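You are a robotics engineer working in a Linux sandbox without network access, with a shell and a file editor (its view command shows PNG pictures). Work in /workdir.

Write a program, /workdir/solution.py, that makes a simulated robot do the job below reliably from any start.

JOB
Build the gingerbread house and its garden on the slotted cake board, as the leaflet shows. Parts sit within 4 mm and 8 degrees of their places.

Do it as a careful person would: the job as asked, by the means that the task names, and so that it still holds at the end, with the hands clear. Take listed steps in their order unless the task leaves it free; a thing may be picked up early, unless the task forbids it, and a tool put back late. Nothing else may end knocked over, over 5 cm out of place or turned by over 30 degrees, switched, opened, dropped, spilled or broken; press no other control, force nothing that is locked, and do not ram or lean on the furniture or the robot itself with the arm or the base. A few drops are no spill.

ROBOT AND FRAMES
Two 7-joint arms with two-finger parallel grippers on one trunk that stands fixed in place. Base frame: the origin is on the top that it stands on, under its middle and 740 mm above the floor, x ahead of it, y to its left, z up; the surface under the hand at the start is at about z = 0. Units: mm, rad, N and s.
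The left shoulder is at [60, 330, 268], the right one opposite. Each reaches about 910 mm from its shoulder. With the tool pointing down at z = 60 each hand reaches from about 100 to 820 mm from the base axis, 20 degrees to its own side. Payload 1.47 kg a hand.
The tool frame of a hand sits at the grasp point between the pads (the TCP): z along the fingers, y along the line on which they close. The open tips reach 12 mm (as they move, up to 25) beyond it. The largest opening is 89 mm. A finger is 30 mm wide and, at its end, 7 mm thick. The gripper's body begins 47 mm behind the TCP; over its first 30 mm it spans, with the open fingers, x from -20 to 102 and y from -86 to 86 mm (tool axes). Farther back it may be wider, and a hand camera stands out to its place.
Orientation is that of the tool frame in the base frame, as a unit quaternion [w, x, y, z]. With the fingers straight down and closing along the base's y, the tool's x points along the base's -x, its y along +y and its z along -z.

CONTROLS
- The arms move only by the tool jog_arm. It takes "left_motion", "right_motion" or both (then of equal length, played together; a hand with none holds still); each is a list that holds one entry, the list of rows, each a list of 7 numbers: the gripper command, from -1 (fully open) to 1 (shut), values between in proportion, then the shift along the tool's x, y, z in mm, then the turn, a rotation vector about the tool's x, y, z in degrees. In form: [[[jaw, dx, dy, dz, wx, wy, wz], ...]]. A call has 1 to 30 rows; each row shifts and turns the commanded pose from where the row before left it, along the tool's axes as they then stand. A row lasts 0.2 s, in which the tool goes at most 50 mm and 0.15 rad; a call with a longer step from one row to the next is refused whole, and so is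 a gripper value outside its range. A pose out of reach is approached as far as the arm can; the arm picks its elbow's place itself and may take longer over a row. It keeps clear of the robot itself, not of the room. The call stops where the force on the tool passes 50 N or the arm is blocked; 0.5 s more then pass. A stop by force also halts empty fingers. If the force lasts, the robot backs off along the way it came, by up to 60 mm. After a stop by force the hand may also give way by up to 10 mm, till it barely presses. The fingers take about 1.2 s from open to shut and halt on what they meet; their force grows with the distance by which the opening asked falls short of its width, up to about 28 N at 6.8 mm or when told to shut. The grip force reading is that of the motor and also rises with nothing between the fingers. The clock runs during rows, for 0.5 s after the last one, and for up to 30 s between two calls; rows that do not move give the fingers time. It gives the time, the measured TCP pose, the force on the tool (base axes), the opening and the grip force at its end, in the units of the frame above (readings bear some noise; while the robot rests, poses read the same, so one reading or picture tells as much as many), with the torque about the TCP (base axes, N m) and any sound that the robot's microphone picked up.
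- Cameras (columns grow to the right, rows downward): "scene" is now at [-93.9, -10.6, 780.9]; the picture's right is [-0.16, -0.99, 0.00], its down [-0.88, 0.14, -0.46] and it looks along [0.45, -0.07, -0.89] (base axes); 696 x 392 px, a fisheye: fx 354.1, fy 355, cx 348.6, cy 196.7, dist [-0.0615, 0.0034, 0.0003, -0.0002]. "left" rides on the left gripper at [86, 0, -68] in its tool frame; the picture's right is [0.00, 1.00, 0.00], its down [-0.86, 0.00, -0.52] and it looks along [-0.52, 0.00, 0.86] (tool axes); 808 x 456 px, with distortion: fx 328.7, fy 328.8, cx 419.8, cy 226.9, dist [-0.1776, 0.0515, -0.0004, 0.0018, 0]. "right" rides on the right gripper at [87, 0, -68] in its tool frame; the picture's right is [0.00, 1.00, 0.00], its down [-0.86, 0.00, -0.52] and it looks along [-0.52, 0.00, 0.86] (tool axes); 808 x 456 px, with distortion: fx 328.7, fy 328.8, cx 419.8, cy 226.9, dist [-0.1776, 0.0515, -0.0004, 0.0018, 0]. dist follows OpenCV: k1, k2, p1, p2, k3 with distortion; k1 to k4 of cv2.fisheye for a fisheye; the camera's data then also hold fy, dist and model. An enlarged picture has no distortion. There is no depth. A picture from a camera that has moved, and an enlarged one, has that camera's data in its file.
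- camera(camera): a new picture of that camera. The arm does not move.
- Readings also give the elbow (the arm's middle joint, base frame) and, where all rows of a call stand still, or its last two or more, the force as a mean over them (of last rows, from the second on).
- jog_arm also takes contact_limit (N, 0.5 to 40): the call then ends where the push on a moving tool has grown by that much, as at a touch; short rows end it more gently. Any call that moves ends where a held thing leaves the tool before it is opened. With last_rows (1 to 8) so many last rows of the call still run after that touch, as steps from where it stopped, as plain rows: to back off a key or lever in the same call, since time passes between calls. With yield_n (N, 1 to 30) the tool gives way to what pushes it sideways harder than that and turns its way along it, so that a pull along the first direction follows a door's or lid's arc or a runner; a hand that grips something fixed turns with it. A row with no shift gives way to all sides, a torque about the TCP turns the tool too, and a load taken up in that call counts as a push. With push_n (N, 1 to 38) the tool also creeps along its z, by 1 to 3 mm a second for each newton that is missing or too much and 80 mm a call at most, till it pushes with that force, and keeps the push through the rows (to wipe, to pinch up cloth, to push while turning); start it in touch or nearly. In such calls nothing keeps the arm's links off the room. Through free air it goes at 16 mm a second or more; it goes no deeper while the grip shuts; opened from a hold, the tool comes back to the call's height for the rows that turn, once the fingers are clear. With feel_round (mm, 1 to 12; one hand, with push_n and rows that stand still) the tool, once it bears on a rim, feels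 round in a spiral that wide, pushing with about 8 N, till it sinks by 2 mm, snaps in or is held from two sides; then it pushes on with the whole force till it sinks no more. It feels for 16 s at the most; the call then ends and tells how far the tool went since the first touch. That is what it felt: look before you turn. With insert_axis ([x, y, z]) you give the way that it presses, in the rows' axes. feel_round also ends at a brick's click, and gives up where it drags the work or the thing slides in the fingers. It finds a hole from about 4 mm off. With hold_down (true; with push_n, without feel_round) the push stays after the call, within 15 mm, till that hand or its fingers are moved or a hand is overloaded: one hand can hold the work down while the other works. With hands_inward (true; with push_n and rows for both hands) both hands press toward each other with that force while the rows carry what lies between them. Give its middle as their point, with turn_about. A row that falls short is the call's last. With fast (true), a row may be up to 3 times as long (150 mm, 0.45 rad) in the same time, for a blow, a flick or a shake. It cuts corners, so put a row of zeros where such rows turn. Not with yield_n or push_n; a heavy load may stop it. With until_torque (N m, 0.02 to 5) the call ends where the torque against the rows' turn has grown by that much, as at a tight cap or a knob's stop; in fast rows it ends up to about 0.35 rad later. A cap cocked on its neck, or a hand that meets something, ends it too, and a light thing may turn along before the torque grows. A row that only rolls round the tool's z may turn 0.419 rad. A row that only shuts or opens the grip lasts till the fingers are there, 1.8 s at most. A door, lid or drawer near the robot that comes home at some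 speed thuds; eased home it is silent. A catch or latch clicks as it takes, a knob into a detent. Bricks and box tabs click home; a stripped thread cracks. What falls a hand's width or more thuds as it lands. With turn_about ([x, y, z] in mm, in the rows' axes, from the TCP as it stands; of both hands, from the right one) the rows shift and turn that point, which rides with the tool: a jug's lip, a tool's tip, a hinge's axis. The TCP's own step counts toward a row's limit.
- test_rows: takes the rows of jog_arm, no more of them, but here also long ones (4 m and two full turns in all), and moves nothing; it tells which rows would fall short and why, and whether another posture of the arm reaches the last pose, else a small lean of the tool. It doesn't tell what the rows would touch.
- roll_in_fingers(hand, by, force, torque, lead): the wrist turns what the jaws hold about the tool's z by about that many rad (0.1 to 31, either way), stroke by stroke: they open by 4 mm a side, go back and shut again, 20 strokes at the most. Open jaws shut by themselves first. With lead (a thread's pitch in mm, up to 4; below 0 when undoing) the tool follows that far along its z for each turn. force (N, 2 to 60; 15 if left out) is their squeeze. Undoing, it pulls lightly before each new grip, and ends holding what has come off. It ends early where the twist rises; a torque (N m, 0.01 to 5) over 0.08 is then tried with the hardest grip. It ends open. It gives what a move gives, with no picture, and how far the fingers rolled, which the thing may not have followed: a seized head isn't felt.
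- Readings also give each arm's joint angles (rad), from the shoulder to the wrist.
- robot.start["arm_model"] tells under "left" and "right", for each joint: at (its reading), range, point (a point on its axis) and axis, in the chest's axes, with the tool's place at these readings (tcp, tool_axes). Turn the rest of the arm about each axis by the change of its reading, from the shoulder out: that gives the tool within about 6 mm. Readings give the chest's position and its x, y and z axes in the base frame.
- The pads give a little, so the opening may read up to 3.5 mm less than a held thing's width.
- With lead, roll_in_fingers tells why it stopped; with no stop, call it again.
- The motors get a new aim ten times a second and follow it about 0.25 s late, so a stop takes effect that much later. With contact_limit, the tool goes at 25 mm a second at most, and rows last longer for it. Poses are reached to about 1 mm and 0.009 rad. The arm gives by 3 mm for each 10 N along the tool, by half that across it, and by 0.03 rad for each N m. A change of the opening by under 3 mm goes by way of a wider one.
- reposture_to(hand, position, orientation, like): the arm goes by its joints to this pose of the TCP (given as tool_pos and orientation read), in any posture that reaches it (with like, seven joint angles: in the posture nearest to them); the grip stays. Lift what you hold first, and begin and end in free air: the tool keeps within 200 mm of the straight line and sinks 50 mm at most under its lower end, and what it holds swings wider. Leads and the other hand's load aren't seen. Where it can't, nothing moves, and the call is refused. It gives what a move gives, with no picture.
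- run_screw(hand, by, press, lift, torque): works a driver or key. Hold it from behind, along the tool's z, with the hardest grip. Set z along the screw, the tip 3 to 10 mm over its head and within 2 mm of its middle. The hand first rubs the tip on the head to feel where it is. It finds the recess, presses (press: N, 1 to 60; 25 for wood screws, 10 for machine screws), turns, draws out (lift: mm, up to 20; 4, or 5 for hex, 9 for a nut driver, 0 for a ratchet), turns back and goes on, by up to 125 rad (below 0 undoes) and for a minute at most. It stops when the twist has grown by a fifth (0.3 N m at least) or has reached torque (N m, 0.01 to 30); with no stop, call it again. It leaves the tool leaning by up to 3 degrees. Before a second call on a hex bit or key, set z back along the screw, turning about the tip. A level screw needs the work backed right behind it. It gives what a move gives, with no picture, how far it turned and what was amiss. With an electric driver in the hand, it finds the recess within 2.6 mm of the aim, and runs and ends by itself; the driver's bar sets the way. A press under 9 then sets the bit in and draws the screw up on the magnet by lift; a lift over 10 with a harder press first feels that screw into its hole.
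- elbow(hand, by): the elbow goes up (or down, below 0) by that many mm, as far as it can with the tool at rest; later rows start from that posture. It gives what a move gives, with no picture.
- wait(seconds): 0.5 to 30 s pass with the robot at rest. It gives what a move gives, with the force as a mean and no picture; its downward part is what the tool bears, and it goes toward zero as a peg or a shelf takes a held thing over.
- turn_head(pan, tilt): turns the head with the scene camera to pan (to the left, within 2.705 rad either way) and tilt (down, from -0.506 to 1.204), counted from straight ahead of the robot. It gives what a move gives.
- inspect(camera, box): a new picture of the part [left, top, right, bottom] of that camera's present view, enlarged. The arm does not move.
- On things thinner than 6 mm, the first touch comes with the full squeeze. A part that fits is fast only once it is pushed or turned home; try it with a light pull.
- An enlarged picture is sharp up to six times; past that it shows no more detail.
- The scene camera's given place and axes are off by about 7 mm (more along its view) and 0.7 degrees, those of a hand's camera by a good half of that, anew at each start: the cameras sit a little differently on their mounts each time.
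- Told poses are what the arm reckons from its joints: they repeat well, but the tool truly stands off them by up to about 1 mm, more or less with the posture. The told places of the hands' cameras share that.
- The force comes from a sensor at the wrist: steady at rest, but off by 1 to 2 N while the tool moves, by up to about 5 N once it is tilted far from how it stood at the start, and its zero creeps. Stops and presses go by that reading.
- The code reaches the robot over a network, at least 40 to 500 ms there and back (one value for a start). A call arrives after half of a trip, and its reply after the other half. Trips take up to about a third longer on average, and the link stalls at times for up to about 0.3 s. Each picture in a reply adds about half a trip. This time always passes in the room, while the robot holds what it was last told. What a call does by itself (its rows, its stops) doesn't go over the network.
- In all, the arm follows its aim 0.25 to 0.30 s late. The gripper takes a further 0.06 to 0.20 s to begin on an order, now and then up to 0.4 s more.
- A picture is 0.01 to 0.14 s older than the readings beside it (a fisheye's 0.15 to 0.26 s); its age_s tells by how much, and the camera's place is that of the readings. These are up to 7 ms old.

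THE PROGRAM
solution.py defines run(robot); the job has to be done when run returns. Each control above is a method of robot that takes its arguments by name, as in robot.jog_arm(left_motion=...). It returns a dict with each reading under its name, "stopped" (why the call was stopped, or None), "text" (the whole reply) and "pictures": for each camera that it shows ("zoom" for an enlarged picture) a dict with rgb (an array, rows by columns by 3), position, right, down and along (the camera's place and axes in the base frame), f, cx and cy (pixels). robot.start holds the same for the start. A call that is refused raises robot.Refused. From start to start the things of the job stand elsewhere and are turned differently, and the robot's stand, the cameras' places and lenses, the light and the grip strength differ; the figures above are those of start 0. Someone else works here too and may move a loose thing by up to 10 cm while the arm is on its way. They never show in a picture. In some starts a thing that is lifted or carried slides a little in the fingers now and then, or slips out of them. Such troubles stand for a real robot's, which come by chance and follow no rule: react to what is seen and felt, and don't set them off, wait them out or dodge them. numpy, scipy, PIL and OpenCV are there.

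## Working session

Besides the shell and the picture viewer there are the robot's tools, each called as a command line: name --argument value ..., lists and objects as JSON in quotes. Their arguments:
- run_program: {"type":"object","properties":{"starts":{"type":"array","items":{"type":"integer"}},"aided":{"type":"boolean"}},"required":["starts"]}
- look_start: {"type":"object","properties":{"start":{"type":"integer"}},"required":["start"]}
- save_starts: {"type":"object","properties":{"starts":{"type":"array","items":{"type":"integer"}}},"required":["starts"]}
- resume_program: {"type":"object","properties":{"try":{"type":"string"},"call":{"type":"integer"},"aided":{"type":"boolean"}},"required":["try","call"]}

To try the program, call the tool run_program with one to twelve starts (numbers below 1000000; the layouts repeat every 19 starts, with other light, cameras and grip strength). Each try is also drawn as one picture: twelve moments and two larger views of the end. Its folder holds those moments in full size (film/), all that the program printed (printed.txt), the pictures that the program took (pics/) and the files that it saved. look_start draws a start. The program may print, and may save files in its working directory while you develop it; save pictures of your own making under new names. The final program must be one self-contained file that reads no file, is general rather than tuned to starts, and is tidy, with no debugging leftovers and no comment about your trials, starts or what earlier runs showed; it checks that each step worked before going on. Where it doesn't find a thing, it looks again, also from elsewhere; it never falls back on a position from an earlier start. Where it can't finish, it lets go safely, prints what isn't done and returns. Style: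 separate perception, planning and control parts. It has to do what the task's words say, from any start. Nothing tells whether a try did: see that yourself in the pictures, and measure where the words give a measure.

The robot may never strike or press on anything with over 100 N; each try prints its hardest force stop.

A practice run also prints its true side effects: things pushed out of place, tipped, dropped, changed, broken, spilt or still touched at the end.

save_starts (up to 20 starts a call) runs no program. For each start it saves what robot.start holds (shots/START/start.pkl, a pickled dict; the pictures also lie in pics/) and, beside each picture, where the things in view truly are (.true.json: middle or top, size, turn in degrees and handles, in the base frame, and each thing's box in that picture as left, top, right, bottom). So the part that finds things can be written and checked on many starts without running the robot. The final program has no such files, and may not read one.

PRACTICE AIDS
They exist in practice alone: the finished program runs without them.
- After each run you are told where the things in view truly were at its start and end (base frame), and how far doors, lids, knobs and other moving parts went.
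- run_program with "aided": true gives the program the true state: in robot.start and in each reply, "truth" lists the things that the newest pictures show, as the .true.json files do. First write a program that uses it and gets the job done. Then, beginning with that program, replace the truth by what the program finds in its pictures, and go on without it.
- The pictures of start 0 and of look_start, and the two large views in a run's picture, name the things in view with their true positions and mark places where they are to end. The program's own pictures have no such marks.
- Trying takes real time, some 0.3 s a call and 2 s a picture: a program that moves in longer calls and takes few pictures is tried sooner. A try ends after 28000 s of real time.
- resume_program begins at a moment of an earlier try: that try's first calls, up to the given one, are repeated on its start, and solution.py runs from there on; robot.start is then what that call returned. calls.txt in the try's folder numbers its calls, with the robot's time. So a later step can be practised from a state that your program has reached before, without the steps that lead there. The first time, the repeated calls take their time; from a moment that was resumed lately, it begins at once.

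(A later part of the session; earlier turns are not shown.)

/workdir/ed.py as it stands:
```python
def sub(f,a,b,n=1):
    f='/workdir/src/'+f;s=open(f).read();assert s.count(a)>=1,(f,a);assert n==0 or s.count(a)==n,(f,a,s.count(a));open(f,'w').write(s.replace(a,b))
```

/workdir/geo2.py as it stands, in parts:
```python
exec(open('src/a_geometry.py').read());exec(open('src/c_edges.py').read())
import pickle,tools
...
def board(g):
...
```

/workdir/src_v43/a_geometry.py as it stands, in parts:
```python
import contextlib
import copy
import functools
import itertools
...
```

```bash
cd /workdir; cat src/c_edges.py | grep -v "# DEV$"
```

```text
# ============================================================================
# Perception: pictures, and models fitted to the edges in them
# ============================================================================

TRACKED_PAINTS = ("white", "brown", "red", "sugar", "tray", "green", "yellow", "purple")
EDGE_WEIGHT = 0.15  # neighbouring edge points share their errors


def camera_pose(picture):
    axes = np.array([picture["right"], picture["down"], picture["along"]], float).T
    return pose(picture["position"], Rotation.from_matrix(axes).as_rotvec(degrees=True))


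class View:
    """A picture without distortion and the pose of its camera (right, down, along)."""

    def __init__(self, picture, camera=None):
        self.camera = camera
        self.arms = []
        self.told = camera_pose(picture)
        self.pose = self.told.copy()
        self.f, self.centre = float(picture["f"]), np.array([picture["cx"], picture["cy"]], float)
        rgb = np.ascontiguousarray(picture["rgb"], np.uint8)
        self.valid = np.ones(rgb.shape[:2], bool)
        if picture.get("dist") is not None:
            rgb = self._straighten(rgb, picture)
        self.raw = rgb
        self.size = np.array(rgb.shape[1::-1])
        self.balance(np.ones(3))

    def balance(self, cast):
        self.rgb = cv2.GaussianBlur(self.raw.astype(np.float32), (3, 3), 0.6) / np.asarray(cast, np.float32)

    def _straighten(self, rgb, picture):
        lens = np.array([[self.f, 0, self.centre[0]], [0, picture.get("fy", self.f), self.centre[1]], [0, 0, 1]])
        margin = np.array([70, 30])
        self.centre = self.centre + margin
        ideal = np.array([[self.f, 0, self.centre[0]], [0, self.f, self.centre[1]], [0, 0, 1]])
        size = tuple(int(n) for n in np.array(rgb.shape[1::-1]) + 2 * margin)
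        model = cv2.fisheye if picture.get("model") == "fisheye" else cv2
        u, v = model.initUndistortRectifyMap(lens, np.array(picture["dist"], float), np.eye(3), ideal, size,
                                             cv2.CV_32FC1)
        self.valid = (u > 1) & (v > 1) & (u < rgb.shape[1] - 2) & (v < rgb.shape[0] - 2)
        return cv2.remap(rgb, u, v, cv2.INTER_CUBIC)

    def pixels(self, local):
        """Pixels of points that are given in the camera's axes."""
        return self.f * local[..., :2] / np.maximum(local[..., 2:], 1.0) + self.centre

    def project(self, points):
        return self.pixels(apply(inverse(self.pose), points))

    def scale(self, point):
        """Pixels per mm at a point."""
        return self.f / max(apply(inverse(self.pose), point)[2], 60.0)

    def lookup(self, image, pixels, outside=0):
        """Values of an image of this view's size at the nearest pixels."""
        u, v = np.moveaxis(np.rint(pixels).astype(int), -1, 0)
        inside = (u >= 0) & (v >= 0) & (u < self.size[0]) & (v < self.size[1])
        return np.where(inside, image[np.clip(v, 0, self.size[1] - 1), np.clip(u, 0, self.size[0] - 1)], outside)

    def colours(self, pixels):
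        where = [pixels[..., 1], pixels[..., 0]]
        return np.stack([map_coordinates(self.rgb[..., k], where, order=1, mode="nearest") for k in range(3)], -1)


def ramp(value, low, high):
    return np.clip((value - low) / (high - low), 0, 1)


def likeness(rgb, paint):
    """How much colours look like a paint, from 0 to 1."""
    r, g, b = np.moveaxis(np.log(np.maximum(rgb, 0) + 6), -1, 0)
    if paint == "blue":
        return ramp(b - r, 0.15, 0.4)
    if paint == "white":
        return ramp(b - r, 0.38, 0.1) * ramp(b - r, -0.5, -0.3) * ramp(g, 3.8, 4.3)
    if paint == "brown":
        return ramp(r - g - 0.1 * (g - b), 0.25, 0.39) * ramp(r - g, 1.2, 0.9) * ramp(g - b, 0.1, 0.3)
    if paint == "red":
        return ramp(r - g, 0.8, 1.15) * ramp(r - b, 0.2, 0.5)
    if paint == "green":
        return ramp(g - r, 0.15, 0.5) * ramp(g - b, 0.1, 0.4)
    if paint == "yellow":
        return (ramp(g - b - 1.6 * (r - g), 0.15, 0.45) * ramp(r - g - 0.04 * (g - b), 0.33, 0.22)
                * ramp(r - g, -0.2, -0.05))
    if paint == "purple":
        return ramp(b - g, 0.25, 0.6) * ramp(r - g, 0.1, 0.35)
    if paint == "paper":
        return ramp(np.abs(r - b), 0.5, 0.3) * ramp(g, 4.5, 4.9)
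    if paint == "sugar":
        return np.maximum(ramp(g, 4.95, 5.25) * ramp(r - b, 0.45, 0.3), ramp(r - g, 0.2, 0.4) * ramp(g - b, 0.3, 0.15))
    if paint == "tray":
        return ramp(np.abs(r - b), 0.4, 0.2) * ramp(g, 5.4, 5.15)
    raise ValueError(paint)


def clipped(polygon, near=8.0):
    """The part of a polygon, in camera axes, that lies ahead of the lens."""
    out = []
    for a, b in zip(polygon, np.roll(polygon, -1, 0)):
        if a[2] >= near:
            out.append(a)
        if (a[2] >= near) != (b[2] >= near):
            out.append(a + (b - a) * (near - a[2]) / (b[2] - a[2]))
    return np.array(out)


class Drawing:
    """What a view should show of some bodies: the solid and its depth at each pixel."""

    def __init__(self, view, bodies):
        self.view = view
        bodies = bodies + [arm.at(view.pose @ arm.pose) for arm in view.arms]
        self.solids = [(None, None)] + [(body, solid) for body in bodies for solid in body.solids]
        self.index = np.zeros(view.size[::-1], np.int16)
        self.nearness = np.zeros(view.size[::-1], np.float32)
        self.paints = np.array(["table"] + [solid.paint for _, solid in self.solids[1:]])
        to_camera = inverse(view.pose)
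        for number, (body, solid) in enumerate(self.solids[1:], 1):
            self._draw(number, solid, to_camera @ body.pose)

    def _draw(self, number, solid, T):
        view, corners = self.view, apply(T, solid.vertices)
        pixels, ahead = view.pixels(corners), corners[:, 2] > 8
        if not ahead.any() or ahead.all() and ((pixels.max(0) < 0).any() or (pixels.min(0) > view.size).any()):
            return
        normals = solid.normals @ T[:3, :3].T
        offsets = solid.offsets + normals @ T[:3, 3]
        for k in np.flatnonzero(offsets < -1e-3):
            face = solid.faces[k]
            if not ahead[face].any():
                continue
            outline = pixels[face] if ahead[face].all() else view.pixels(clipped(corners[face]))
            low = np.maximum(np.floor(outline.min(0)), 0).astype(int)
            high = np.minimum(np.ceil(outline.max(0)) + 1, view.size).astype(int)
            if (high <= low).any():
                continue
            mask = np.zeros((high - low)[::-1], np.uint8)
            cv2.fillPoly(mask, [np.rint((outline - low) * 16).astype(np.int32)], 1, shift=4)
            a, b, c = (normals[k] / offsets[k]).tolist()
            x, y = (np.arange(low[i], high[i], dtype=np.float32) - float(view.centre[i]) for i in (0, 1))
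            nearness = np.minimum(a / view.f * x + (b / view.f * y + c)[:, None], 1 / max(corners[face, 2].min(), 8))
            window = np.s_[low[1]:high[1], low[0]:high[0]]
            front = (mask > 0) & (nearness > self.nearness[window])
            self.nearness[window][front] = nearness[front]
            self.index[window][front] = number

    def painted(self):
        return self.paints[self.index]

    def mask(self, body=None, paint=None):
        chosen = [b is not None and (body is None or b is body) and paint in (None, s.paint) for b, s in self.solids]
        return np.array(chosen)[self.index]

    def outline(self, body):
        """Per solid: visible outline points (body's axes), their pixels and outward normals."""
        view = self.view
        T = inverse(view.pose) @ body.pose
        eye = inverse(T)[:3, 3]
        for number, (owner, solid) in enumerate(self.solids):
            if owner is not body or solid.paint not in TRACKED_PAINTS:
                continue
            sight = solid.points - eye
            rim = (sight * solid.side_a).sum(1) * (sight * solid.side_b).sum(1) < 0
            rim &= np.abs((unit(sight) * solid.tangents).sum(1)) < 0.97
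            a, b = solid.side_a[rim], solid.side_b[rim]
            outward = unit(np.cross(sight[rim], solid.tangents[rim]))
            outward *= np.sign((outward * (a + b)).sum(1, keepdims=True))
            points = solid.points[rim] + solid.rounding * (outward - (a + b) / (1 + (a * b).sum(1, keepdims=True)))
            local = apply(T, points)
            pixels, normals = view.pixels(local), unit((outward @ T[:3, :3].T)[:, :2])
            gap = (2.0 + 0.4 * solid.rounding * view.f / np.maximum(local[:, 2:], 8)) * normals
            inner, outer = pixels - 1.2 * normals, pixels + gap
            seen = (local[:, 2] > 10) & (view.lookup(self.index, inner) == number)
            seen &= self.paints[view.lookup(self.index, outer)] != solid.paint
            for side, slack in ((inner, 12), (outer, 3)):
                seen &= view.lookup(self.nearness, side) * (local[:, 2] - slack) < 1
                seen &= view.lookup(view.valid, side) > 0
            for shift in (-4, 4):
                seen &= self.paints[view.lookup(self.index, pixels + shift * normals)] != "black"
            if seen.any():
                yield solid, points[seen], pixels[seen], normals[seen]


class Edges:
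    """Outline points of a body, matched to where their paint ends in a view within reach mm."""

    def __init__(self, drawing, body, reach):
        self.view, self.body = drawing.view, body
        scale = self.view.scale(body.middle)
        self.noise = np.hypot(0.4, 0.2 * scale)
        self.expected = 0
        found = [(np.zeros((0, 3)), np.zeros((0, 2)), np.zeros((0, 2)))]
        for solid, points, pixels, normals in drawing.outline(body):
            offsets, good = self._search(solid.paint, pixels, normals, max(2.0, reach * scale))
            self.expected += len(points)
            found.append((points[good], (pixels + offsets[:, None] * normals)[good], normals[good]))
        self.points, self.pixels, self.normals = (np.vstack(column) for column in zip(*found))

    def _search(self, paint, pixels, normals, reach):
        half = 5
        steps = np.arange(-int(2 * reach) - half, int(2 * reach) + half + 1) / 2
        places = pixels[:, None] + steps[:, None] * normals[:, None]
        profile = self.view.colours(places)
        like = likeness(profile, paint)
        count = len(steps) - 2 * half
        drop = (like[:, 1:count + 1] + like[:, 2:count + 2] - like[:, -count - 1:-1] - like[:, -count:]) / 2
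        change = np.linalg.norm(profile[:, half - 1:-half - 1] - profile[:, half + 1:1 - half], axis=2)
        merit = drop + 0.5 * change / (change + 20) - 0.25 * np.abs(steps[half:-half]) / reach
        best, rows = merit.argmax(1), np.arange(len(pixels))
        window = profile[rows[:, None], best[:, None] + np.arange(2 * half + 1)]
        contrast = window[:, 1:3].mean(1) - window[:, -3:-1].mean(1)
        slope = np.maximum(-(np.diff(window, axis=1) * contrast[:, None]).sum(2), 0) ** 2 + 1e-9
        fine = (slope * (np.arange(2 * half) - half + 0.5) / 2).sum(1) / slope.sum(1)
        good = (drop[rows, best] > 0.35) & (self.view.lookup(self.view.valid, places[rows, best + 2 * half]) > 0)
        return steps[half + best] + fine, good

    def misses(self):
        """How far the model's points now lie from their edges, in units of the noise."""
        pixels = self.view.pixels(apply(inverse(self.view.pose) @ self.body.pose, self.points))
        return ((pixels - self.pixels) * self.normals).sum(1) / self.noise


def agreement(edges):
    """The share of the expected outline that was found where the model has it; a third if none can be seen."""
    return (2 + sum((np.abs(e.misses()) < 2.5).sum() for e in edges)) / (6 + sum(e.expected for e in edges))


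def adjust(place, spread, edges, x, tolerance):
    """Finds the parameters for place(), which sets poses, that lay outlines on their matched edges.

    Each parameter is held toward zero by its expected spread.
    """
    def misses(z):
        place(z * spread)
        return np.concatenate([e.misses() for e in edges])

    z = x / spread
    now = misses(z)
    slopes = np.array([misses(z + step) - now for step in 1e-3 * np.eye(len(z))]).T / 1e-3
    for allowed in np.geomspace(max(1.5, tolerance), 1.5, 6):
        weighted = slopes * (EDGE_WEIGHT / (1 + (now / allowed) ** 2))[:, None]
        z = z - np.linalg.solve(weighted.T @ slopes + np.eye(len(z)), weighted.T @ now + z)
        now = misses(z)
    return z * spread


def match_edges(views, targets, scenery, reach):
    bodies = targets + [body for body in scenery if body not in targets]
    return [Edges(drawing, body, reach) for drawing in (Drawing(view, bodies) for view in views) for body in targets]


def fit(place, spread, views, targets, scenery, reaches, x=None):
    """Matches edges and adjusts in turn, within ever shorter reach. Gives the last matches."""
    spread = np.asarray(spread, float)
    x = np.zeros(len(spread)) if x is None else np.asarray(x, float)
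    for reach in reaches:
        place(x)
        edges = match_edges(views, targets, scenery, reach)
        x = adjust(place, spread, edges, x, 2 * reach)
    return edges
```

```bash
cd /workdir; cat src/d_find.py | grep -v "# DEV$"
```

```text
# ============================================================================
# Perception: finding things
# ============================================================================

MAP_STEP = 3.0
SEEN = 0.3  # a thing counts as seen if this share of its outline is found
BOARD_BLUE = np.array([124.0, 175.0, 214.0])


def level_grid(z, centre, size):
    """Points over a patch of the level z; rows run along x."""
    x, y = (c + np.arange(-s / 2, s / 2, MAP_STEP) for c, s in zip(centre, size))
    return np.stack(np.meshgrid(x, y, [z], indexing="ij"), -1)[:, :, 0]


def match_pattern(view, grid, score, pattern, radius, yaws):
    """The pose at which pattern(x, y) best fits score(colours) over a grid, and how well, up to 1."""
    pixels, n = view.project(grid), int(radius / MAP_STEP)
    field = np.pad((2 * score(view.colours(pixels)) - 1) * view.lookup(view.valid, pixels), n).astype(np.float32)
    x, y = np.meshgrid(*[np.arange(-n, n + 1) * MAP_STEP] * 2, indexing="ij")
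    best = None, -1.0
    for yaw in yaws:
        c, s = np.cos(np.radians(yaw)), np.sin(np.radians(yaw))
        template = pattern(c * x + s * y, c * y - s * x).astype(np.float32)
        scores = cv2.matchTemplate(field, template, cv2.TM_CCORR) / np.abs(template).sum()
        i, j = np.unravel_index(scores.argmax(), scores.shape)
        if scores[i, j] > best[1]:
            best = flat(*grid[i, j, :2], 0, yaw), scores[i, j]
    return best


def plate_pattern(x, y, length, width, border, weight=1.0):
    """1 on a rectangle, -weight on a border around it."""
    beyond = np.maximum(np.abs(x) - length / 2, np.abs(y) - width / 2)
    return np.where(beyond < 0, 1.0, np.where(beyond < border, -weight, 0.0))


def find_board(view):
    """The board's rough pose, or None."""
    def pattern(x, y):
        return plate_pattern(x, y, 230, 280, 15) * np.where((np.abs(x + 50) < 54) & (np.abs(y) < 60), -1, 1)

    found, score = match_pattern(view, level_grid(BOARD_TOP, (520, 0), (760, 1000)), lambda rgb: likeness(rgb, "blue"),
                                 pattern, 205, np.arange(-45, 46, 3))
    return found if score > 0.45 else None


def find_tray(view, near):
    """The rough pose of a tray near a place, or None."""
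    found, score = match_pattern(view, level_grid(8, near[:2], (600, 540)),
                                 lambda rgb: np.maximum(likeness(rgb, "tray"), likeness(rgb, "brown")),
                                 lambda x, y: plate_pattern(x, y, 300, 240, 14, 3), 215, np.arange(-30, 31, 2))
    return found if score > 0.35 else None


def find_leaflet(view, near):
    """The pose of the leaflet's stand near a place, from behind, or None."""
    found, score = match_pattern(view, level_grid(4, near[:2], (480, 900)), lambda rgb: likeness(rgb, "paper"),
                                 lambda x, y: plate_pattern(x, y, 185, 424, 20, 2) * (x < 60), 260,
                                 np.arange(-24, 25, 1.5))
    return found if score > 0.5 else None


def find_gumdrop(kind, views, scenery):
    """Where the views agree on a gumdrop's blob of colour (x, y), or None."""
    grid = level_grid(13, (460, 0), (720, 1500))
    radius = np.hypot(*np.meshgrid(*[np.arange(-9, 10) * MAP_STEP] * 2))
    disc, ring = radius < 7, np.abs(radius - 24) < 3
    blob = disc / disc.sum() - 1.5 * ring / ring.sum()
    votes, seen = np.zeros(grid.shape[:2]), np.zeros(grid.shape[:2])
    for view in views:
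        taken = np.isin(Drawing(view, scenery).painted(), ("brown", "red", "paper", "black", "shell"))
        pixels = view.project(grid)
        free = view.lookup(view.valid & (cv2.dilate(taken.astype(np.uint8), np.ones((3, 3))) == 0), pixels)
        votes += np.maximum(cv2.filter2D(likeness(view.colours(pixels), GUMDROPS[kind]) * free * 1.0, -1, blob), 0)
        seen += free
    score = votes / (1 + 0.4 * cv2.blur(seen, (5, 5)))
    best = np.unravel_index(score.argmax(), score.shape)
    return grid[best][:2] if score[best] > 0.3 else None


def find_part(part, views, scenery, places):
    """The poses, the best first, at which a part that rests on one of some places covers unexplained paint."""
    paint, points = part.solids[0].paint, part.solids[0].points
    points = 0.8 * points[::len(points) // 40] + 0.2 * points.mean(0)
    yaws = np.arange(0, 180, 6)
    scores = np.zeros((len(yaws), len(places)))
    for view in views:
        painted = cv2.morphologyEx(likeness(view.rgb, paint), cv2.MORPH_CLOSE, np.ones((3, 3)))
        unknown = np.isin(Drawing(view, scenery).painted(), ("brown", "white", "paper", "black", "shell"))
        evidence = np.where(view.valid & ~unknown, 2 * painted - 1, 0)
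        for k, yaw in enumerate(yaws):
            scores[k] += view.lookup(evidence, view.project(places[:, None] + apply(flat(yaw=yaw), points))).mean(1)
    found = []
    for _ in range(3):
        k, i = np.unravel_index(scores.argmax(), scores.shape)
        found.append(flat(*places[i], yaws[k]))
        alike = np.ix_(np.abs(wrap(yaws - yaws[k], 180)) < 15, np.linalg.norm(places - places[i], axis=1) < 10)
        scores[alike] = -np.inf
    return found


def colour_cast(view, board):
    """A camera's gains, from the blue of the board."""
    blue = cv2.erode(Drawing(view, [board]).mask(paint="blue").astype(np.uint8), np.ones((7, 7))) & view.valid
    gains = np.median(view.raw[blue > 0], 0) / BOARD_BLUE if blue.sum() > 50 else np.ones(3)
    return gains / gains[1]


def shift_bodies(bodies, pivot, axes=range(6)):
    """place() for fit(): moves bodies together by the chosen twist components about a pivot."""
    held = [inverse(pivot) @ body.pose for body in bodies]

    def place(x):
        twist = np.zeros(6)
        twist[list(axes)] = x
        for body, relative in zip(bodies, held):
            body.pose = pivot @ pose(twist[:3], twist[3:]) @ relative
    return place


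def shift_view(view):
    """place() for fit(): moves a view's camera."""
    rest = view.pose.copy()

    def place(x):
        view.pose = rest @ pose(x[:3], x[3:])
    return place


def spreads(mm, degrees):
    return [mm] * 3 + [degrees] * 3


class Part(Body):
    """A part of the kit. Its name is its kind; step is set once it is taken for one."""

    def __init__(self, kind, at):
        super().__init__(SHAPES[kind], at, kind)
        self.step = None


class Scene:
    """What is known of the things on the table."""

    def __init__(self):
        self.board = Body(board_shape())
        self.leaflet = None
        self.trays = {}
        self.parts = []

    def bodies(self, but=None):
        known = [self.board, self.leaflet, *self.trays.values(), *self.parts]
        return [body for body in known if body is not None and body is not but]

    def ground(self, places):
        """The heights of what things at some places would stand on."""
        heights = np.zeros(np.shape(places)[:-1])
        for body, top in [(self.board, BOARD_TOP)] + [(tray, TRAY_TOP) for tray in self.trays.values()]:
            heights[body.covers(places)] = top
        return heights

    def group(self, base):
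        """The board or a tray, with the parts on it."""
        return [base] + [part for part in self.parts if base.covers(part.middle)]

    def register(self, views):
        """Follows the board if it has slid, then sets the views' cameras right by it. Gives how well it fits."""
        known = self.board.pose
        place = shift_bodies(self.group(self.board), known, (0, 1, 5))
        quality = agreement(fit(place, (3, 3, 1), views, [self.board], self.bodies(), (5, 2.5)))
        slid = apart(known, self.board.pose)
        if quality < SEEN or slid[0] < 2 and slid[1] < 0.7:
            place(np.zeros(3))
        if quality >= SEEN:
            for view in views:
                fit(shift_view(view), spreads(0.8, 0.12), [view], [self.board], self.bodies(), (2.5, 1.2))
        return quality

    def register_afresh(self, view):
        """The same for a camera that may be far off. Gives the board's edges in it, or None."""
        rough = find_board(view)
        if rough is None:
            return None
        seen = self.board.at(rough)
        fit(shift_bodies([seen], rough, (0, 1, 5)), (10, 10, 4), [view], [seen], [], (6, 3))
        view.pose = self.board.pose @ inverse(seen.pose) @ view.pose
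        edges = fit(shift_view(view), spreads(4, 0.5), [view], [self.board], [], (3, 1.5, 1.2))
        return edges if agreement(edges) > 0.35 else None

    def settle(self, group, rough, views):
        """Moves a group so that its first body is at a rough pose, and fits it there. Gives whether it fits."""
        if rough is None:
            return False
        known = group[0].pose
        shift_bodies(group, known)(twist_of(inverse(known) @ rough))
        edges = fit(shift_bodies(group, rough, (0, 1, 5)), (10, 10, 4), views, group, self.bodies(), (8, 4, 2, 1.5))
        if agreement(edges) < SEEN:
            shift_bodies(group, group[0].pose)(twist_of(inverse(group[0].pose) @ known))
        return agreement(edges) >= SEEN

    def locate_board(self, views):
        """Finds the board again, wherever it has got to."""
        return self.register(views) >= SEEN or any(self.settle(self.group(self.board), find_board(view), views)
                                                   for view in views)

    def locate_leaflet(self, view):
        found = find_leaflet(view, self.board.middle - (270, 0, 0))
        if found is not None:
            self.leaflet = Body(leaflet_shape(), found)

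    def locate_tray(self, side, views):
        """Finds a tray, with its parts."""
        if side in self.trays:
            group = self.group(self.trays[side])
        else:
            group = [Body(tray_shape(side))] + [Part(kind, place_on_tray(kind, x, y))
                                                for kind, x, y, _ in TRAY_CONTENTS[side]]
        near = apply(self.board.pose, (0, 300 * SIGNS[side], 0))
        if any(self.settle(group, find_tray(view, near), views) for view in views) and side not in self.trays:
            self.trays[side] = group[0]
            self.parts += group[1:]

    def locate_gumdrop(self, kind, views, close_views):
        """Finds a gumdrop, standing or lying, with the help of close_views(place, width). Gives whether it is seen."""
        self.parts = [part for part in self.parts if not part.name.endswith(kind)]
        xy = find_gumdrop(kind, views, self.bodies())
        if xy is None:
            return False
        ground = self.ground((*xy, 0))
        part = Part(kind, flat(*xy, ground))
        self.refit(part, views, (5, 5, 0.1, 0.1, 0.1, 0.1), (5, 2.5))
        self.size_up(part, close_views(part.middle, 200))
        axis = part.pose[:3, 2]
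        if axis[2] < 0.7:
            heading = np.degrees(np.arctan2(axis[1], axis[0]))
            part = Part("lying " + kind, flat(*part.middle[:2], ground, heading) @ flat(-3))
        self.parts.append(part)
        return True

    def size_up(self, part, views):
        """Fits a gumdrop that is thought to stand upright, and may lean or lie instead. Gives how well it fits."""
        centre, reaches, margin = flat(z=9), (5, 3, 1.5, 1.2), 0.08
        best = self.refit(part, views, (2, 2, 0.4, 0.1, 0.1, 0.1), reaches[1:], slack=0.5) + margin
        best_pose = upright = part.pose
        for turn in [np.eye(4)] + [flat(yaw=yaw) @ pose(turn=(0, 90, 0)) for yaw in range(0, 360, 45)]:
            if best > 0.92:
                break
            part.pose = upright @ centre @ turn @ inverse(centre)
            quality = self.refit(part, views, (3, 3, 2, 20, 20, 0.1), reaches, centre, slack=0.5)
            if quality > best and apart(upright, part.pose)[1] > 10:
                best, best_pose = quality, part.pose
        part.pose = best_pose
        return best

    def locate_part(self, part, views):
        """Finds a part again: where it was, or around there. Gives whether it is seen."""
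        places = level_grid(0, part.middle[:2], (280, 280)).reshape(-1, 3)
        places[:, 2] = self.ground(places) - part.low[2]
        guesses = [part.pose] + find_part(part, views, self.bodies(part), places)
        return self.best_fit(part, views, guesses, (4, 4, 3, 3, 2, 5), (6, 3, 1.5, 1.2)) > 0.45

    def refit(self, part, views, spread, reaches=(4, 2, 1.2), pivot=np.eye(4), slack=0.0):
        """Fits a part's pose, from where it is thought to be, about a pivot on it. Gives how well it fits.

        Each view may be off by the slack.
        """
        shift_part = shift_bodies([part], part.pose @ pivot)
        loose = [copy.copy(view) for view in views]

        def place(x):
            shift_part(x[:6])
            for view, firm, shift in zip(loose, views, x[6:].reshape(-1, 2)):
                view.pose = firm.pose @ flat(*shift)

        edges = fit(place, [*spread] + [slack] * 2 * len(views) * (slack > 0), loose, [part], self.bodies(), reaches)
        return agreement(edges)

    def best_fit(self, part, views, guesses, *how):
        """Fits a part from one guess after another till one is good; a later one has to be clearly better."""
        best, best_pose = 0.0, guesses[0]
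        for part.pose in guesses:
            quality = self.refit(part, views, *how)
            if quality > max(best + 0.08, 0.25):
                best, best_pose = quality, part.pose
            if best > 0.75:
                break
        part.pose = best_pose
        return best


class Eyes:
    """The three cameras, with what has been learnt of their mounts and colours."""

    def __init__(self, robot, arms):
        self.robot, self.arms = robot, arms
        self.lenses = dict(robot.start["pictures"])
        self.riding = {side: inverse(arm.tool) @ camera_pose(self.lenses[side]) for side, arm in arms.items()}
        self.mounts = {camera: np.eye(4) for camera in self.lenses}
        self.casts = {camera: np.ones(3) for camera in self.lenses}

    def correct(self, view):
        view.pose = view.told @ self.mounts[view.camera]
        view.balance(self.casts[view.camera])

    def view(self, picture, camera):
        view = View(picture, camera)
        self.correct(view)
        view.arms = [body.at(inverse(view.pose) @ body.pose) for body in map(Arm.body, self.arms.values())]
        return view

    def look(self, camera):
        self.lenses[camera] = self.robot.camera(camera=camera)["pictures"][camera]
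        return self.view(self.lenses[camera], camera)

    def zoom(self, camera, centre, width):
        """An enlarged view that spans width mm around a place."""
        lens = self.lenses[camera]
        told = self.arms[camera].tool @ self.riding[camera] if camera in self.arms else camera_pose(lens)
        local = apply(inverse(told @ self.mounts[camera]), centre)
        model = cv2.fisheye if lens.get("model") == "fisheye" else cv2
        matrix = np.array([[lens["f"], 0, lens["cx"]], [0, lens["f"], lens["cy"]], [0, 0, 1]], float)
        middle = model.projectPoints(local.reshape(1, 1, 3), np.zeros(3), np.zeros(3), matrix,
                                     np.array(lens["dist"], float))[0].ravel()
        size = np.array(lens["rgb"].shape[1::-1]) - 1.0
        half = size / 2 * min(lens["f"] * width / np.linalg.norm(local) / size[0], 1)
        middle = np.clip(middle, half, size - half)
        box = [int(round(n)) for n in (*(middle - half), *(middle + half))]
        return self.view(self.robot.inspect(camera=camera, box=box)["pictures"]["zoom"], camera)

    def zoom_all(self, centre, width):
        return [self.zoom(camera, centre, width) for camera in self.lenses]

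    def face(self, point):
        """Turns the head to a place."""
        way = np.asarray(point) - self.lenses["scene"]["position"]
        tilt = np.arctan2(-way[2], np.hypot(*way[:2]))
        self.robot.turn_head(pan=float(np.arctan2(way[1], way[0])), tilt=float(min(tilt, 1.2)))

    def calibrate(self, views, scene):
        """Finds the board's pose and the cameras' mounts together. Gives whether every camera saw the board."""
        matches = [edges[0] for edges in map(scene.register_afresh, views) if edges]
        usable, cameras, rough = [edges.view for edges in matches], list(self.mounts), scene.board.pose
        if any(sum(view.camera == camera for view in usable) < (2 if camera in self.arms else 1) for camera in cameras):
            return False
        for camera in cameras:
            self.casts[camera] = np.median([colour_cast(view, scene.board)
                                            for view in usable if view.camera == camera], 0)

        def place(x):
            scene.board.pose = rough @ flat(x[0], x[1], 0, x[2])
            twists = [pose(*twist) for twist in x[3:].reshape(-1, 2, 3)]
            self.mounts.update(zip(cameras, twists))
            for view, slack in zip(usable, twists[len(cameras):]):
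                view.pose = view.told @ self.mounts[view.camera] @ slack

        of_mounts = [spreads(4, 0.5) if camera in self.arms else spreads(8, 0.8) for camera in cameras]
        spread = np.concatenate([(30, 30, 6)] + of_mounts + [spreads(0.5, 0.08)] * len(usable))
        x = adjust(place, spread, matches, np.zeros(len(spread)), 100)
        for view in views:
            self.correct(view)
        edges = fit(place, spread, usable, [scene.board], [], (1.5, 1.2), x)
        return agreement(edges) > 0.4
```

```bash
cd /workdir; python3 - <<'E'
from ed import sub
sub('a_geometry.py','''import contextlib
import copy
''','''"""Builds the gingerbread house and its garden on the slotted cake board.

Perception fits models of the board, the trays and the parts to the edges in the pictures. Planning picks a hand,
a grip and a route for each part. Control takes the part with a light grip, measures it in the hand over its seat,
lowers it by touch and checks where it sits; a step that fails is tried again after a new look over the table.
"""
import contextlib
import copy
''')
E
python3 build.py final; cp solution.py final_v46.py; cp -r src src_v46; python3 -m pyflakes solution.py 2>&1 | head; grep -n "note(\|report(\|checkpoint(\|open(\|DEV\|truth" solution.py; sed -n '/^class Trouble/,$p' solution.py | head -135
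```

```text
python3.13: No module named pyflakes
class Trouble(Exception):
    """Something did not go as planned."""


class Arm:
    """One arm. It keeps the pose that it was last told (aim), the newest readings, and its load's pose in the hand."""

    def __init__(self, robot, side, readings):
        self.robot, self.side, self.readings = robot, side, readings
        self.aim, self.asked = self.tool, FULL_OPENING
        self.load, self.in_hand = None, None

    @property
    def tool(self):
        w, x, y, z = self.readings[self.side + "_orientation"]
        return pose(self.readings[self.side + "_tool_pos"], Rotation.from_quat([x, y, z, w]).as_rotvec(degrees=True))

    @property
    def joints(self):
        return np.array(self.readings[self.side + "_joint angles"], float)

    @property
    def wound(self):
        """As the arm works, two of its shoulder joints wind up against each other and the elbow sinks."""
        return abs(self.joints[2]) > 0.95

    @property
    def opening(self):
        return self.readings[self.side + "_width"]

    @property
    def force(self):
        return np.array(self.readings[self.side + "_contact_force"], float)

    @property
    def squeeze(self):
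        return self.readings[self.side + "_grip_force"]

    @property
    def holds(self):
        return self.load is not None and self.squeeze > 0.8

    def body(self):
        """The hand and the arm's links as they stand, for what they hide."""
        tool, shoulder = self.tool, SHOULDER * (1, SIGNS[self.side], 1)
        elbow, wrist = np.array(self.readings[self.side + "_elbow"]), shoulder + wrist_of(tool, self.side)
        joints = [*apply(inverse(tool), [shoulder, elbow + (0, 0, 55), wrist + (0, 0, 30)]), (0, 0, -247), (0, 0, -165)]
        links = [rod(a, b, 48, "shell") for a, b in zip(joints, joints[1:])]
        return Body(gripper_shape(round(self.opening)) + links, tool)

    def path(self, goals, step=45.0, swing=8.0):
        return [T for start, goal in zip([self.aim] + goals, goals) if max(apart(start, goal)) > 0.01
                for T in tool_path(start, goal, self.side, step, swing)]

    def follow(self, path, **options):
        """Goes through the poses, one a row. Gives the reason if it was stopped."""
        jaw = float(np.clip(1 - 2 * self.asked / FULL_OPENING, -1, 1))
        rows = [[jaw] + twist_of(inverse(a) @ b).tolist() for a, b in zip([self.aim] + path, path)]
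        stopped = None
        for first in range(0, len(rows), 30):
            try:
                self.readings.update(self.robot.jog_arm(**{self.side + "_motion": [rows[first:first + 30]]}, **options))
            except self.robot.Refused as refusal:
                raise Trouble(f"a move was refused ({refusal})") from refusal
            stopped, self.aim = self.readings["stopped"], path[:first + 30][-1]
            if not stopped and apart(self.aim, self.tool)[0] > 8:
                stopped = FELL_SHORT
            if stopped:
                self.aim = self.tool
                break
        if np.linalg.norm(self.force) < 3:  # the arm's own aim drifts from the sum of the rows
            miss = twist_of(inverse(self.aim) @ self.tool)
            self.aim = self.aim @ pose(0.5 * miss[:3], 0.1 * miss[3:])
        if self.load:
            self.load.pose = self.aim @ self.in_hand
        if stopped and "left the tool" in stopped:
            self.load = None
        return stopped

    def move(self, *goals, step=45.0, swing=8.0, **options):
        return self.follow(self.path(list(goals), step, swing), **options)

    def unwind(self):
        """Rolls the hand a little toward the middle of the wrist's range."""
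        roll = SIGNS[self.side] * np.clip(np.degrees(self.joints[6]), -44, 44)
        self.follow([self.aim @ flat(yaw=roll * k / 2) for k in (1, 2)])

    def straighten(self):
        """Lifts the hand into free air, and brings the elbow back over the line from the shoulder to the wrist."""
        self.move(raised(self.aim, 100))
        like = np.clip(self.joints * (1, 0, 0, 1, 0, 1, 1) + (self.joints[2], 0, 0, 0, 0, 0, 0), -3, 3)
        with contextlib.suppress(self.robot.Refused):
            self.readings.update(self.robot.reposture_to(
                hand=self.side, position=self.readings[self.side + "_tool_pos"],
                orientation=self.readings[self.side + "_orientation"], like=like.tolist()))
        self.aim = self.tool

    def open_to(self, width):
        self.asked = width
        self.follow([self.aim])

    def centre_on(self, goal):
        """Makes up for a miss along the line on which the fingers close, so that both touch at once."""
        for _ in range(3):
            aside = (inverse(self.tool) @ goal)[1, 3]
            if abs(aside) < 0.4:
                break
            self.move(self.aim @ flat(y=0.8 * aside))

    def grip(self, hold):
        """Closes a little farther each time till the fingers bear: a hard squeeze dents sweets and breaks cookies."""
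        for width in np.linspace(hold.loosest, hold.tightest, 18):
            self.open_to(width)
            at_once = self.squeeze
            self.readings.update(self.robot.wait(seconds=0.5))
            if min(at_once, self.squeeze) > 1.5:
                return True
            self.open_to(hold.width + 6)
        return False


# ============================================================================
# Control: the work, step by step
# ============================================================================

TOUCH, FIRM = 3.0, 7.0  # contact limits: on the way to a seat, and inside its slot
SEATED = 3.7  # a part that is no higher than this over its seat drops home when it is let go
NUDGES = (0, 0, 0.7, -0.7, 1.2, -1.2)  # across the slot, try after try
ATTEMPTS = 5
AROUND = [(0, 0)] + [point[:2] for point in circle(7, 0, 6)]  # where a close look searches for a part
GLANCES = ((420, 40, 0), (500, 200, 0), (500, -150, 0))  # where the head looks for the board
STANDS = ((20, 220), (20, 220), (-50, 300), (50, 170))  # where the hands look down, from the board's middle


class Builder:
```

run_program --starts '[304,305,306,307,308]'

```text
start 304: the program ran to its end; ended at 754 s after 621 calls; force stops 0; side effects: none; picture: runs/046_start304/film.png
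truly, at the start (base frame, mm): slotted cake board middle [496.0, 48.0, 12.0], turned 93.0 degrees; gingerbread door gable middle [435.0, -235.0, 56.0], turned 90.0 degrees; gingerbread window gable middle [390.0, -235.0, 56.0], turned 90.0 degrees; gingerbread side wall middle [480.0, -291.0, 34.0], turned 90.0 degrees; gingerbread roof panel middle [581.0, -291.0, 15.0], turned 90.0 degrees; gingerbread tree foot middle [435.0, 305.0, 35.0], turned 90.0 degrees; gingerbread tree top middle [390.0, 305.0, 43.0], turned 90.0 degrees; gingerbread fence middle [480.0, 301.0, 23.0], turned 90.0 degrees; gingerbread side wall middle [480.0, -179.0, 34.0], turned 90.0 degrees; gingerbread roof panel middle [581.0, -179.0, 15.0], turned 90.0 degrees; gingerbread tree foot middle [435.0, 405.0, 35.0], turned 90.0 degrees; gingerbread tree top middle [390.0, 405.0, 43.0], turned 90.0 degrees; gingerbread fence middle [480.0, 409.0, 23.0], turned 90.0 degrees; gingerbread door middle [525.0, 305.0, 28.0], turned 90.0 degrees; gingerbread heart middle [525.0, 405.0, 27.0], turned 90.0 degrees; peppermint stick middle [573.0, 355.0, 17.0], turned 0.0 degrees
truly, at the end (base frame, mm): slotted cake board middle [496.0, 48.0, 12.0], turned 93.0 degrees; gingerbread door gable middle [493.0, 48.0, 64.0], turned 94.0 degrees; gingerbread window gable middle [400.0, 42.0, 64.0], turned 94.0 degrees; gingerbread roof panel middle [448.0, 6.0, 101.0], turned 94.0 degrees; gingerbread tree foot middle [488.0, -60.0, 43.0], turned 93.0 degrees; gingerbread tree top middle [488.0, -60.0, 63.0], turned -177.0 degrees; gingerbread fence middle [598.0, -40.0, 31.0], turned 93.0 degrees; gingerbread side wall middle [449.0, -6.0, 42.0], turned 4.0 degrees; gingerbread roof panel middle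 [444.0, 85.0, 101.0], turned 94.0 degrees; gingerbread tree foot middle [510.0, 157.0, 43.0], turned -87.0 degrees; gingerbread tree top middle [510.0, 158.0, 63.0], turned 3.0 degrees; gingerbread fence middle [587.0, 148.0, 31.0], turned -86.0 degrees; gingerbread door middle [521.0, 75.0, 36.0], turned -152.0 degrees; gingerbread heart middle [544.0, -19.0, 35.0], turned -87.0 degrees; peppermint stick middle [447.0, 45.0, 126.0], turned -86.0 degrees; red gumdrop middle [561.0, 26.0, 22.0], turned 144.0 degrees
The house and its garden are built.

start 305: the program ran to its end; ended at 838 s after 672 calls; force stops 0; side effects: none; picture: runs/046_start305/film.png
truly, at the start (base frame, mm): slotted cake board middle [535.0, -40.0, 12.0], turned 90.0 degrees; gingerbread door gable middle [472.0, -338.0, 56.0], turned 94.0 degrees; gingerbread window gable middle [427.0, -340.0, 56.0], turned 94.0 degrees; gingerbread side wall middle [521.0, -391.0, 34.0], turned 94.0 degrees; gingerbread roof panel middle [621.0, -384.0, 15.0], turned 94.0 degrees; gingerbread tree foot middle [476.0, 199.0, 35.0], turned 93.0 degrees; gingerbread tree top middle [431.0, 197.0, 43.0], turned 93.0 degrees; gingerbread fence middle [521.0, 198.0, 23.0], turned 93.0 degrees; gingerbread side wall middle [514.0, -279.0, 34.0], turned 94.0 degrees; gingerbread roof panel middle [615.0, -273.0, 15.0], turned 94.0 degrees; gingerbread tree foot middle [470.0, 299.0, 35.0], turned 93.0 degrees; gingerbread tree top middle [425.0, 296.0, 43.0], turned 93.0 degrees; gingerbread fence middle [515.0, 306.0, 23.0], turned 93.0 degrees; gingerbread door middle [566.0, 205.0, 28.0], turned 93.0 degrees; gingerbread heart middle [560.0, 305.0, 27.0], turned 93.0 degrees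; peppermint stick middle [611.0, 258.0, 17.0], turned 3.0 degrees
truly, at the end (base frame, mm): slotted cake board middle [535.0, -40.0, 12.0], turned 90.0 degrees; gingerbread door gable middle [532.0, -40.0, 64.0], turned -90.0 degrees; gingerbread window gable middle [438.0, -40.0, 64.0], turned -90.0 degrees; gingerbread roof panel middle [486.0, -80.0, 101.0], turned 90.0 degrees; gingerbread tree foot middle [520.0, -148.0, 43.0], turned 90.0 degrees; gingerbread tree top middle [520.0, -148.0, 63.0], turned 180.0 degrees; gingerbread fence middle [631.0, -134.0, 31.0], turned 90.0 degrees; gingerbread side wall middle [485.0, -92.0, 42.0], turned 0.0 degrees; gingerbread roof panel middle [485.0, 0.0, 101.0], turned 90.0 degrees; gingerbread tree foot middle [555.0, 68.0, 43.0], turned 90.0 degrees; gingerbread tree top middle [555.0, 68.0, 63.0], turned 180.0 degrees; gingerbread fence middle [631.0, 54.0, 31.0], turned 90.0 degrees; gingerbread door middle [561.0, -15.0, 36.0], turned -155.0 degrees; gingerbread heart middle [578.0, -110.0, 35.0], turned 90.0 degrees; peppermint stick middle [485.0, -40.0, 126.0], turned 90.0 degrees; red gumdrop middle [598.0, -66.0, 22.0], turned 27.0 degrees
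The house and its garden are built.

start 306: the program ran to its end; ended at 746 s after 609 calls; force stops 0; side effects: none; picture: runs/046_start306/film.png
truly, at the start (base frame, mm): slotted cake board middle [519.0, 1.0, 12.0], turned 86.0 degrees; gingerbread door gable middle [435.0, -285.0, 56.0], turned 90.0 degrees; gingerbread window gable middle [390.0, -285.0, 56.0], turned 90.0 degrees; gingerbread side wall middle [480.0, -341.0, 34.0], turned 90.0 degrees; gingerbread roof panel middle [581.0, -341.0, 15.0], turned 90.0 degrees; gingerbread tree foot middle [435.0, 255.0, 35.0], turned 90.0 degrees; gingerbread tree top middle [390.0, 255.0, 43.0], turned 90.0 degrees; gingerbread fence middle [480.0, 251.0, 23.0], turned 90.0 degrees; gingerbread side wall middle [480.0, -229.0, 34.0], turned 90.0 degrees; gingerbread roof panel middle [581.0, -229.0, 15.0], turned 90.0 degrees; gingerbread tree foot middle [435.0, 355.0, 35.0], turned 90.0 degrees; gingerbread tree top middle [390.0, 355.0, 43.0], turned 90.0 degrees; gingerbread fence middle [480.0, 359.0, 23.0], turned 90.0 degrees; gingerbread door middle [525.0, 255.0, 28.0], turned 90.0 degrees; gingerbread heart middle [525.0, 355.0, 27.0], turned 90.0 degrees; peppermint stick middle [573.0, 305.0, 17.0], turned 0.0 degrees
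truly, at the end (base frame, mm): slotted cake board middle [519.0, 1.0, 12.0], turned 86.0 degrees; gingerbread door gable middle [516.0, 2.0, 64.0], turned 86.0 degrees; gingerbread window gable middle [423.0, 8.0, 64.0], turned 86.0 degrees; gingerbread roof panel middle [467.0, -35.0, 101.0], turned 86.0 degrees; gingerbread tree foot middle [497.0, -105.0, 43.0], turned 86.0 degrees; gingerbread tree top middle [497.0, -105.0, 63.0], turned 177.0 degrees; gingerbread fence middle [608.0, -99.0, 31.0], turned 86.0 degrees; gingerbread side wall middle [466.0, -47.0, 42.0], turned -4.0 degrees; gingerbread roof panel middle [473.0, 45.0, 101.0], turned 86.0 degrees; gingerbread tree foot middle [547.0, 107.0, 43.0], turned -94.0 degrees; gingerbread tree top middle [547.0, 107.0, 63.0], turned -4.0 degrees; gingerbread fence middle [622.0, 89.0, 31.0], turned -94.0 degrees; gingerbread door middle [547.0, 25.0, 36.0], turned -159.0 degrees; gingerbread heart middle [558.0, -72.0, 35.0], turned -94.0 degrees; peppermint stick middle [470.0, 5.0, 126.0], turned -94.0 degrees; red gumdrop middle [580.0, -29.0, 22.0], turned 180.0 degrees
The house and its garden are built.

start 307: the program ran to its end; ended at 951 s after 701 calls; force stops 0; side effects: none; picture: runs/046_start307/film.png
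truly, at the start (base frame, mm): slotted cake board middle [549.0, -7.0, 12.0], turned 91.0 degrees; gingerbread door gable middle [485.0, -285.0, 56.0], turned 90.0 degrees; gingerbread window gable middle [440.0, -285.0, 56.0], turned 90.0 degrees; gingerbread side wall middle [530.0, -341.0, 34.0], turned 90.0 degrees; gingerbread roof panel middle [631.0, -341.0, 15.0], turned 90.0 degrees; gingerbread tree foot middle [485.0, 255.0, 35.0], turned 90.0 degrees; gingerbread tree top middle [440.0, 255.0, 43.0], turned 90.0 degrees; gingerbread fence middle [530.0, 251.0, 23.0], turned 90.0 degrees; gingerbread side wall middle [530.0, -229.0, 34.0], turned 90.0 degrees; gingerbread roof panel middle [631.0, -229.0, 15.0], turned 90.0 degrees; gingerbread tree foot middle [485.0, 355.0, 35.0], turned 90.0 degrees; gingerbread tree top middle [440.0, 355.0, 43.0], turned 90.0 degrees; gingerbread fence middle [530.0, 359.0, 23.0], turned 90.0 degrees; gingerbread door middle [575.0, 255.0, 28.0], turned 90.0 degrees; gingerbread heart middle [575.0, 355.0, 27.0], turned 90.0 degrees; peppermint stick middle [623.0, 305.0, 17.0], turned 0.0 degrees
truly, at the end (base frame, mm): slotted cake board middle [549.0, -7.0, 12.0], turned 91.0 degrees; gingerbread door gable middle [546.0, -7.0, 64.0], turned 91.0 degrees; gingerbread window gable middle [453.0, -8.0, 64.0], turned 91.0 degrees; gingerbread roof panel middle [500.0, -47.0, 101.0], turned 91.0 degrees; gingerbread tree foot middle [536.0, -115.0, 43.0], turned 91.0 degrees; gingerbread tree top middle [536.0, -115.0, 63.0], turned -179.0 degrees; gingerbread fence middle [646.0, -99.0, 31.0], turned 91.0 degrees; gingerbread side wall middle [501.0, -59.0, 42.0], turned 1.0 degrees; gingerbread roof panel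 middle [499.0, 33.0, 101.0], turned 91.0 degrees; gingerbread tree foot middle [568.0, 102.0, 43.0], turned -89.0 degrees; gingerbread tree top middle [568.0, 102.0, 63.0], turned 1.0 degrees; gingerbread fence middle [644.0, 89.0, 31.0], turned -89.0 degrees; gingerbread door middle [575.0, 19.0, 36.0], turned -154.0 degrees; gingerbread heart middle [593.0, -76.0, 35.0], turned -89.0 degrees; peppermint stick middle [499.0, -7.0, 126.0], turned 91.0 degrees; red gumdrop middle [613.0, -32.0, 22.0], turned 3.0 degrees
The house and its garden are built.

start 308: the program ran to its end; ended at 750 s after 628 calls; force stops 0; side effects: none; picture: runs/046_start308/film.png
truly, at the start (base frame, mm): slotted cake board middle [493.0, -4.0, 12.0], turned 89.0 degrees; gingerbread door gable middle [435.0, -285.0, 56.0], turned 90.0 degrees; gingerbread window gable middle [390.0, -285.0, 56.0], turned 90.0 degrees; gingerbread side wall middle [480.0, -341.0, 34.0], turned 90.0 degrees; gingerbread roof panel middle [581.0, -341.0, 15.0], turned 90.0 degrees; gingerbread tree foot middle [420.0, 238.0, 35.0], turned 93.0 degrees; gingerbread tree top middle [375.0, 236.0, 43.0], turned 93.0 degrees; gingerbread fence middle [465.0, 237.0, 23.0], turned 93.0 degrees; gingerbread side wall middle [480.0, -229.0, 34.0], turned 90.0 degrees; gingerbread roof panel middle [581.0, -229.0, 15.0], turned 90.0 degrees; gingerbread tree foot middle [414.0, 338.0, 35.0], turned 93.0 degrees; gingerbread tree top middle [369.0, 336.0, 43.0], turned 93.0 degrees; gingerbread fence middle [459.0, 345.0, 23.0], turned 93.0 degrees; gingerbread door middle [510.0, 243.0, 28.0], turned 93.0 degrees; gingerbread heart middle [504.0, 343.0, 27.0], turned 93.0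 degrees; peppermint stick middle [555.0, 296.0, 17.0], turned 3.0 degrees
truly, at the end (base frame, mm): slotted cake board middle [493.0, -4.0, 12.0], turned 89.0 degrees; gingerbread door gable middle [490.0, -4.0, 64.0], turned 89.0 degrees; gingerbread window gable middle [397.0, -2.0, 64.0], turned 89.0 degrees; gingerbread roof panel middle [443.0, -43.0, 101.0], turned 89.0 degrees; gingerbread tree foot middle [476.0, -112.0, 43.0], turned 89.0 degrees; gingerbread tree top middle [476.0, -112.0, 63.0], turned 179.0 degrees; gingerbread fence middle [587.0, -100.0, 31.0], turned 89.0 degrees; gingerbread side wall middle [443.0, -55.0, 42.0], turned -1.0 degrees; gingerbread roof panel middle [443.0, 37.0, 101.0], turned 89.0 degrees; gingerbread tree foot middle [516.0, 104.0, 43.0], turned 89.0 degrees; gingerbread tree top middle [516.0, 104.0, 63.0], turned 178.0 degrees; gingerbread fence middle [591.0, 88.0, 31.0], turned 89.0 degrees; gingerbread door middle [520.0, 21.0, 36.0], turned -156.0 degrees; gingerbread heart middle [535.0, -75.0, 35.0], turned 89.0 degrees; peppermint stick middle [444.0, -3.0, 126.0], turned -91.0 degrees; red gumdrop middle [556.0, -31.0, 22.0], turned -152.0 degrees
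The house and its garden are built.
```

View /workdir/runs/046_start304/film.png

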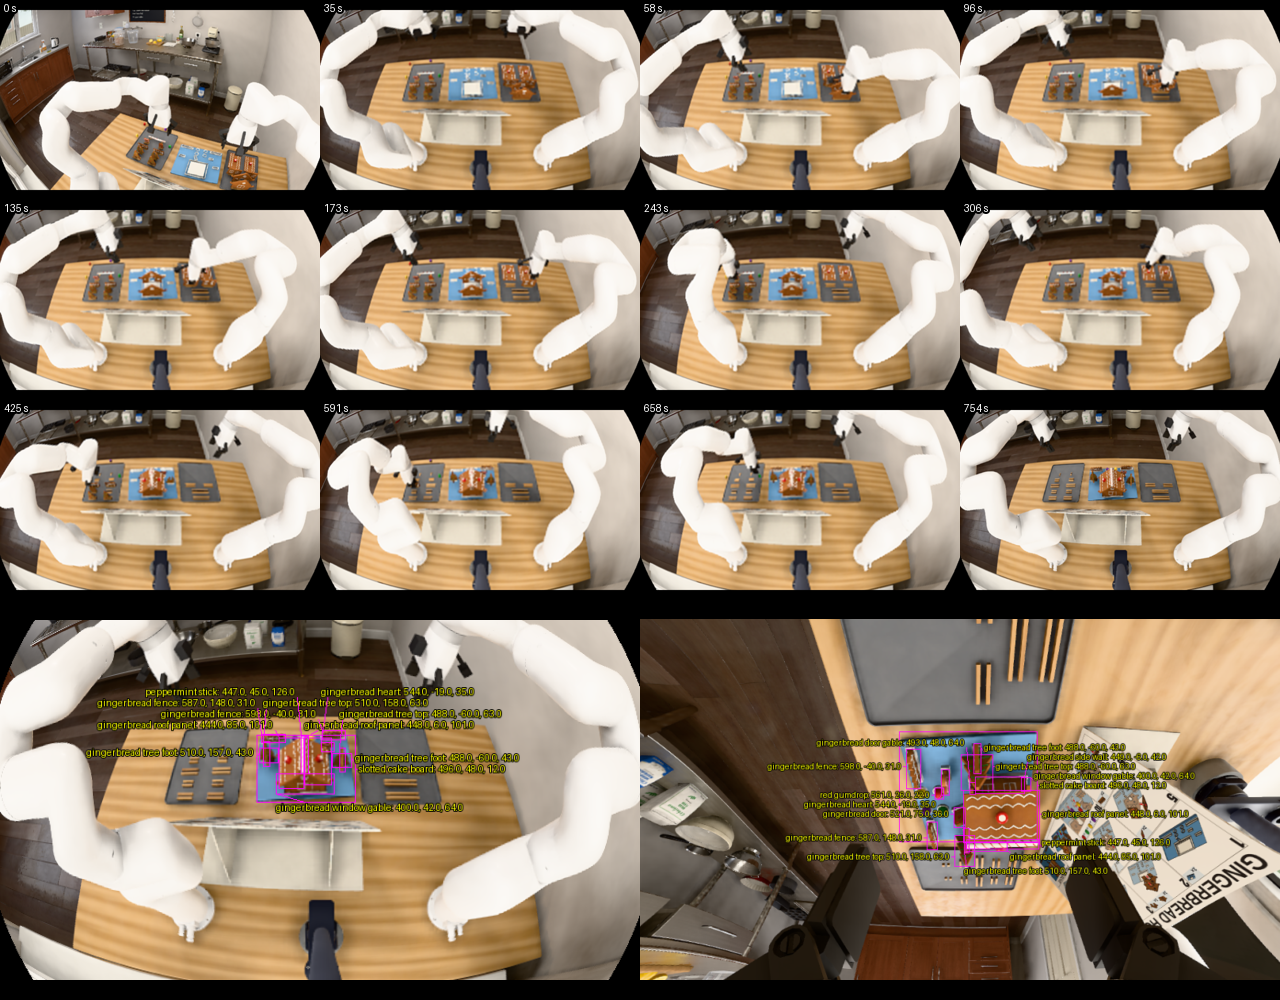

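```bash
cd /workdir; ls runs/046_start304; ls runs/046_start304/film; ls runs/046_start304/pics | sort -n | tail -14; for r in runs/046*; do echo $r $(grep -c turn_head $r/calls.txt) $(grep -c reposture $r/calls.txt) $(grep -c camera $r/calls.txt) $(grep -c inspect $r/calls.txt); done; cat runs/046_start304/pics/$(ls runs/046_start304/pics | sort -n | grep json | tail -1)
```

```text
calls.txt
film
film.png
pics
printed.txt
solution.py
00_0s.png
01_35s.png
02_58s.png
03_96s.png
04_135s.png
05_173s.png
06_243s.png
07_306s.png
08_425s.png
09_591s.png
10_658s.png
11_754s.png
661_zoom.json
661_zoom.png
663_left.json
663_left.png
664_zoom.json
664_zoom.png
665_zoom.json
665_zoom.png
668_left.json
668_left.png
669_zoom.json
669_zoom.png
670_zoom.json
670_zoom.png
runs/046_start304 1 1 100 132
runs/046_start305 1 1 109 132
runs/046_start306 1 1 100 132
runs/046_start307 1 1 112 148
runs/046_start308 1 2 100 132
{"position": [591.3, -216.6, 347.3], "right": [-1.0, -0.0021, -0.0023], "down": [-0.0031, 0.7072, 0.707], "along": [0.0002, 0.707, -0.7072], "f": 1007.0, "cx": 406.0, "cy": 280.5, "age_s": 0.051}
```

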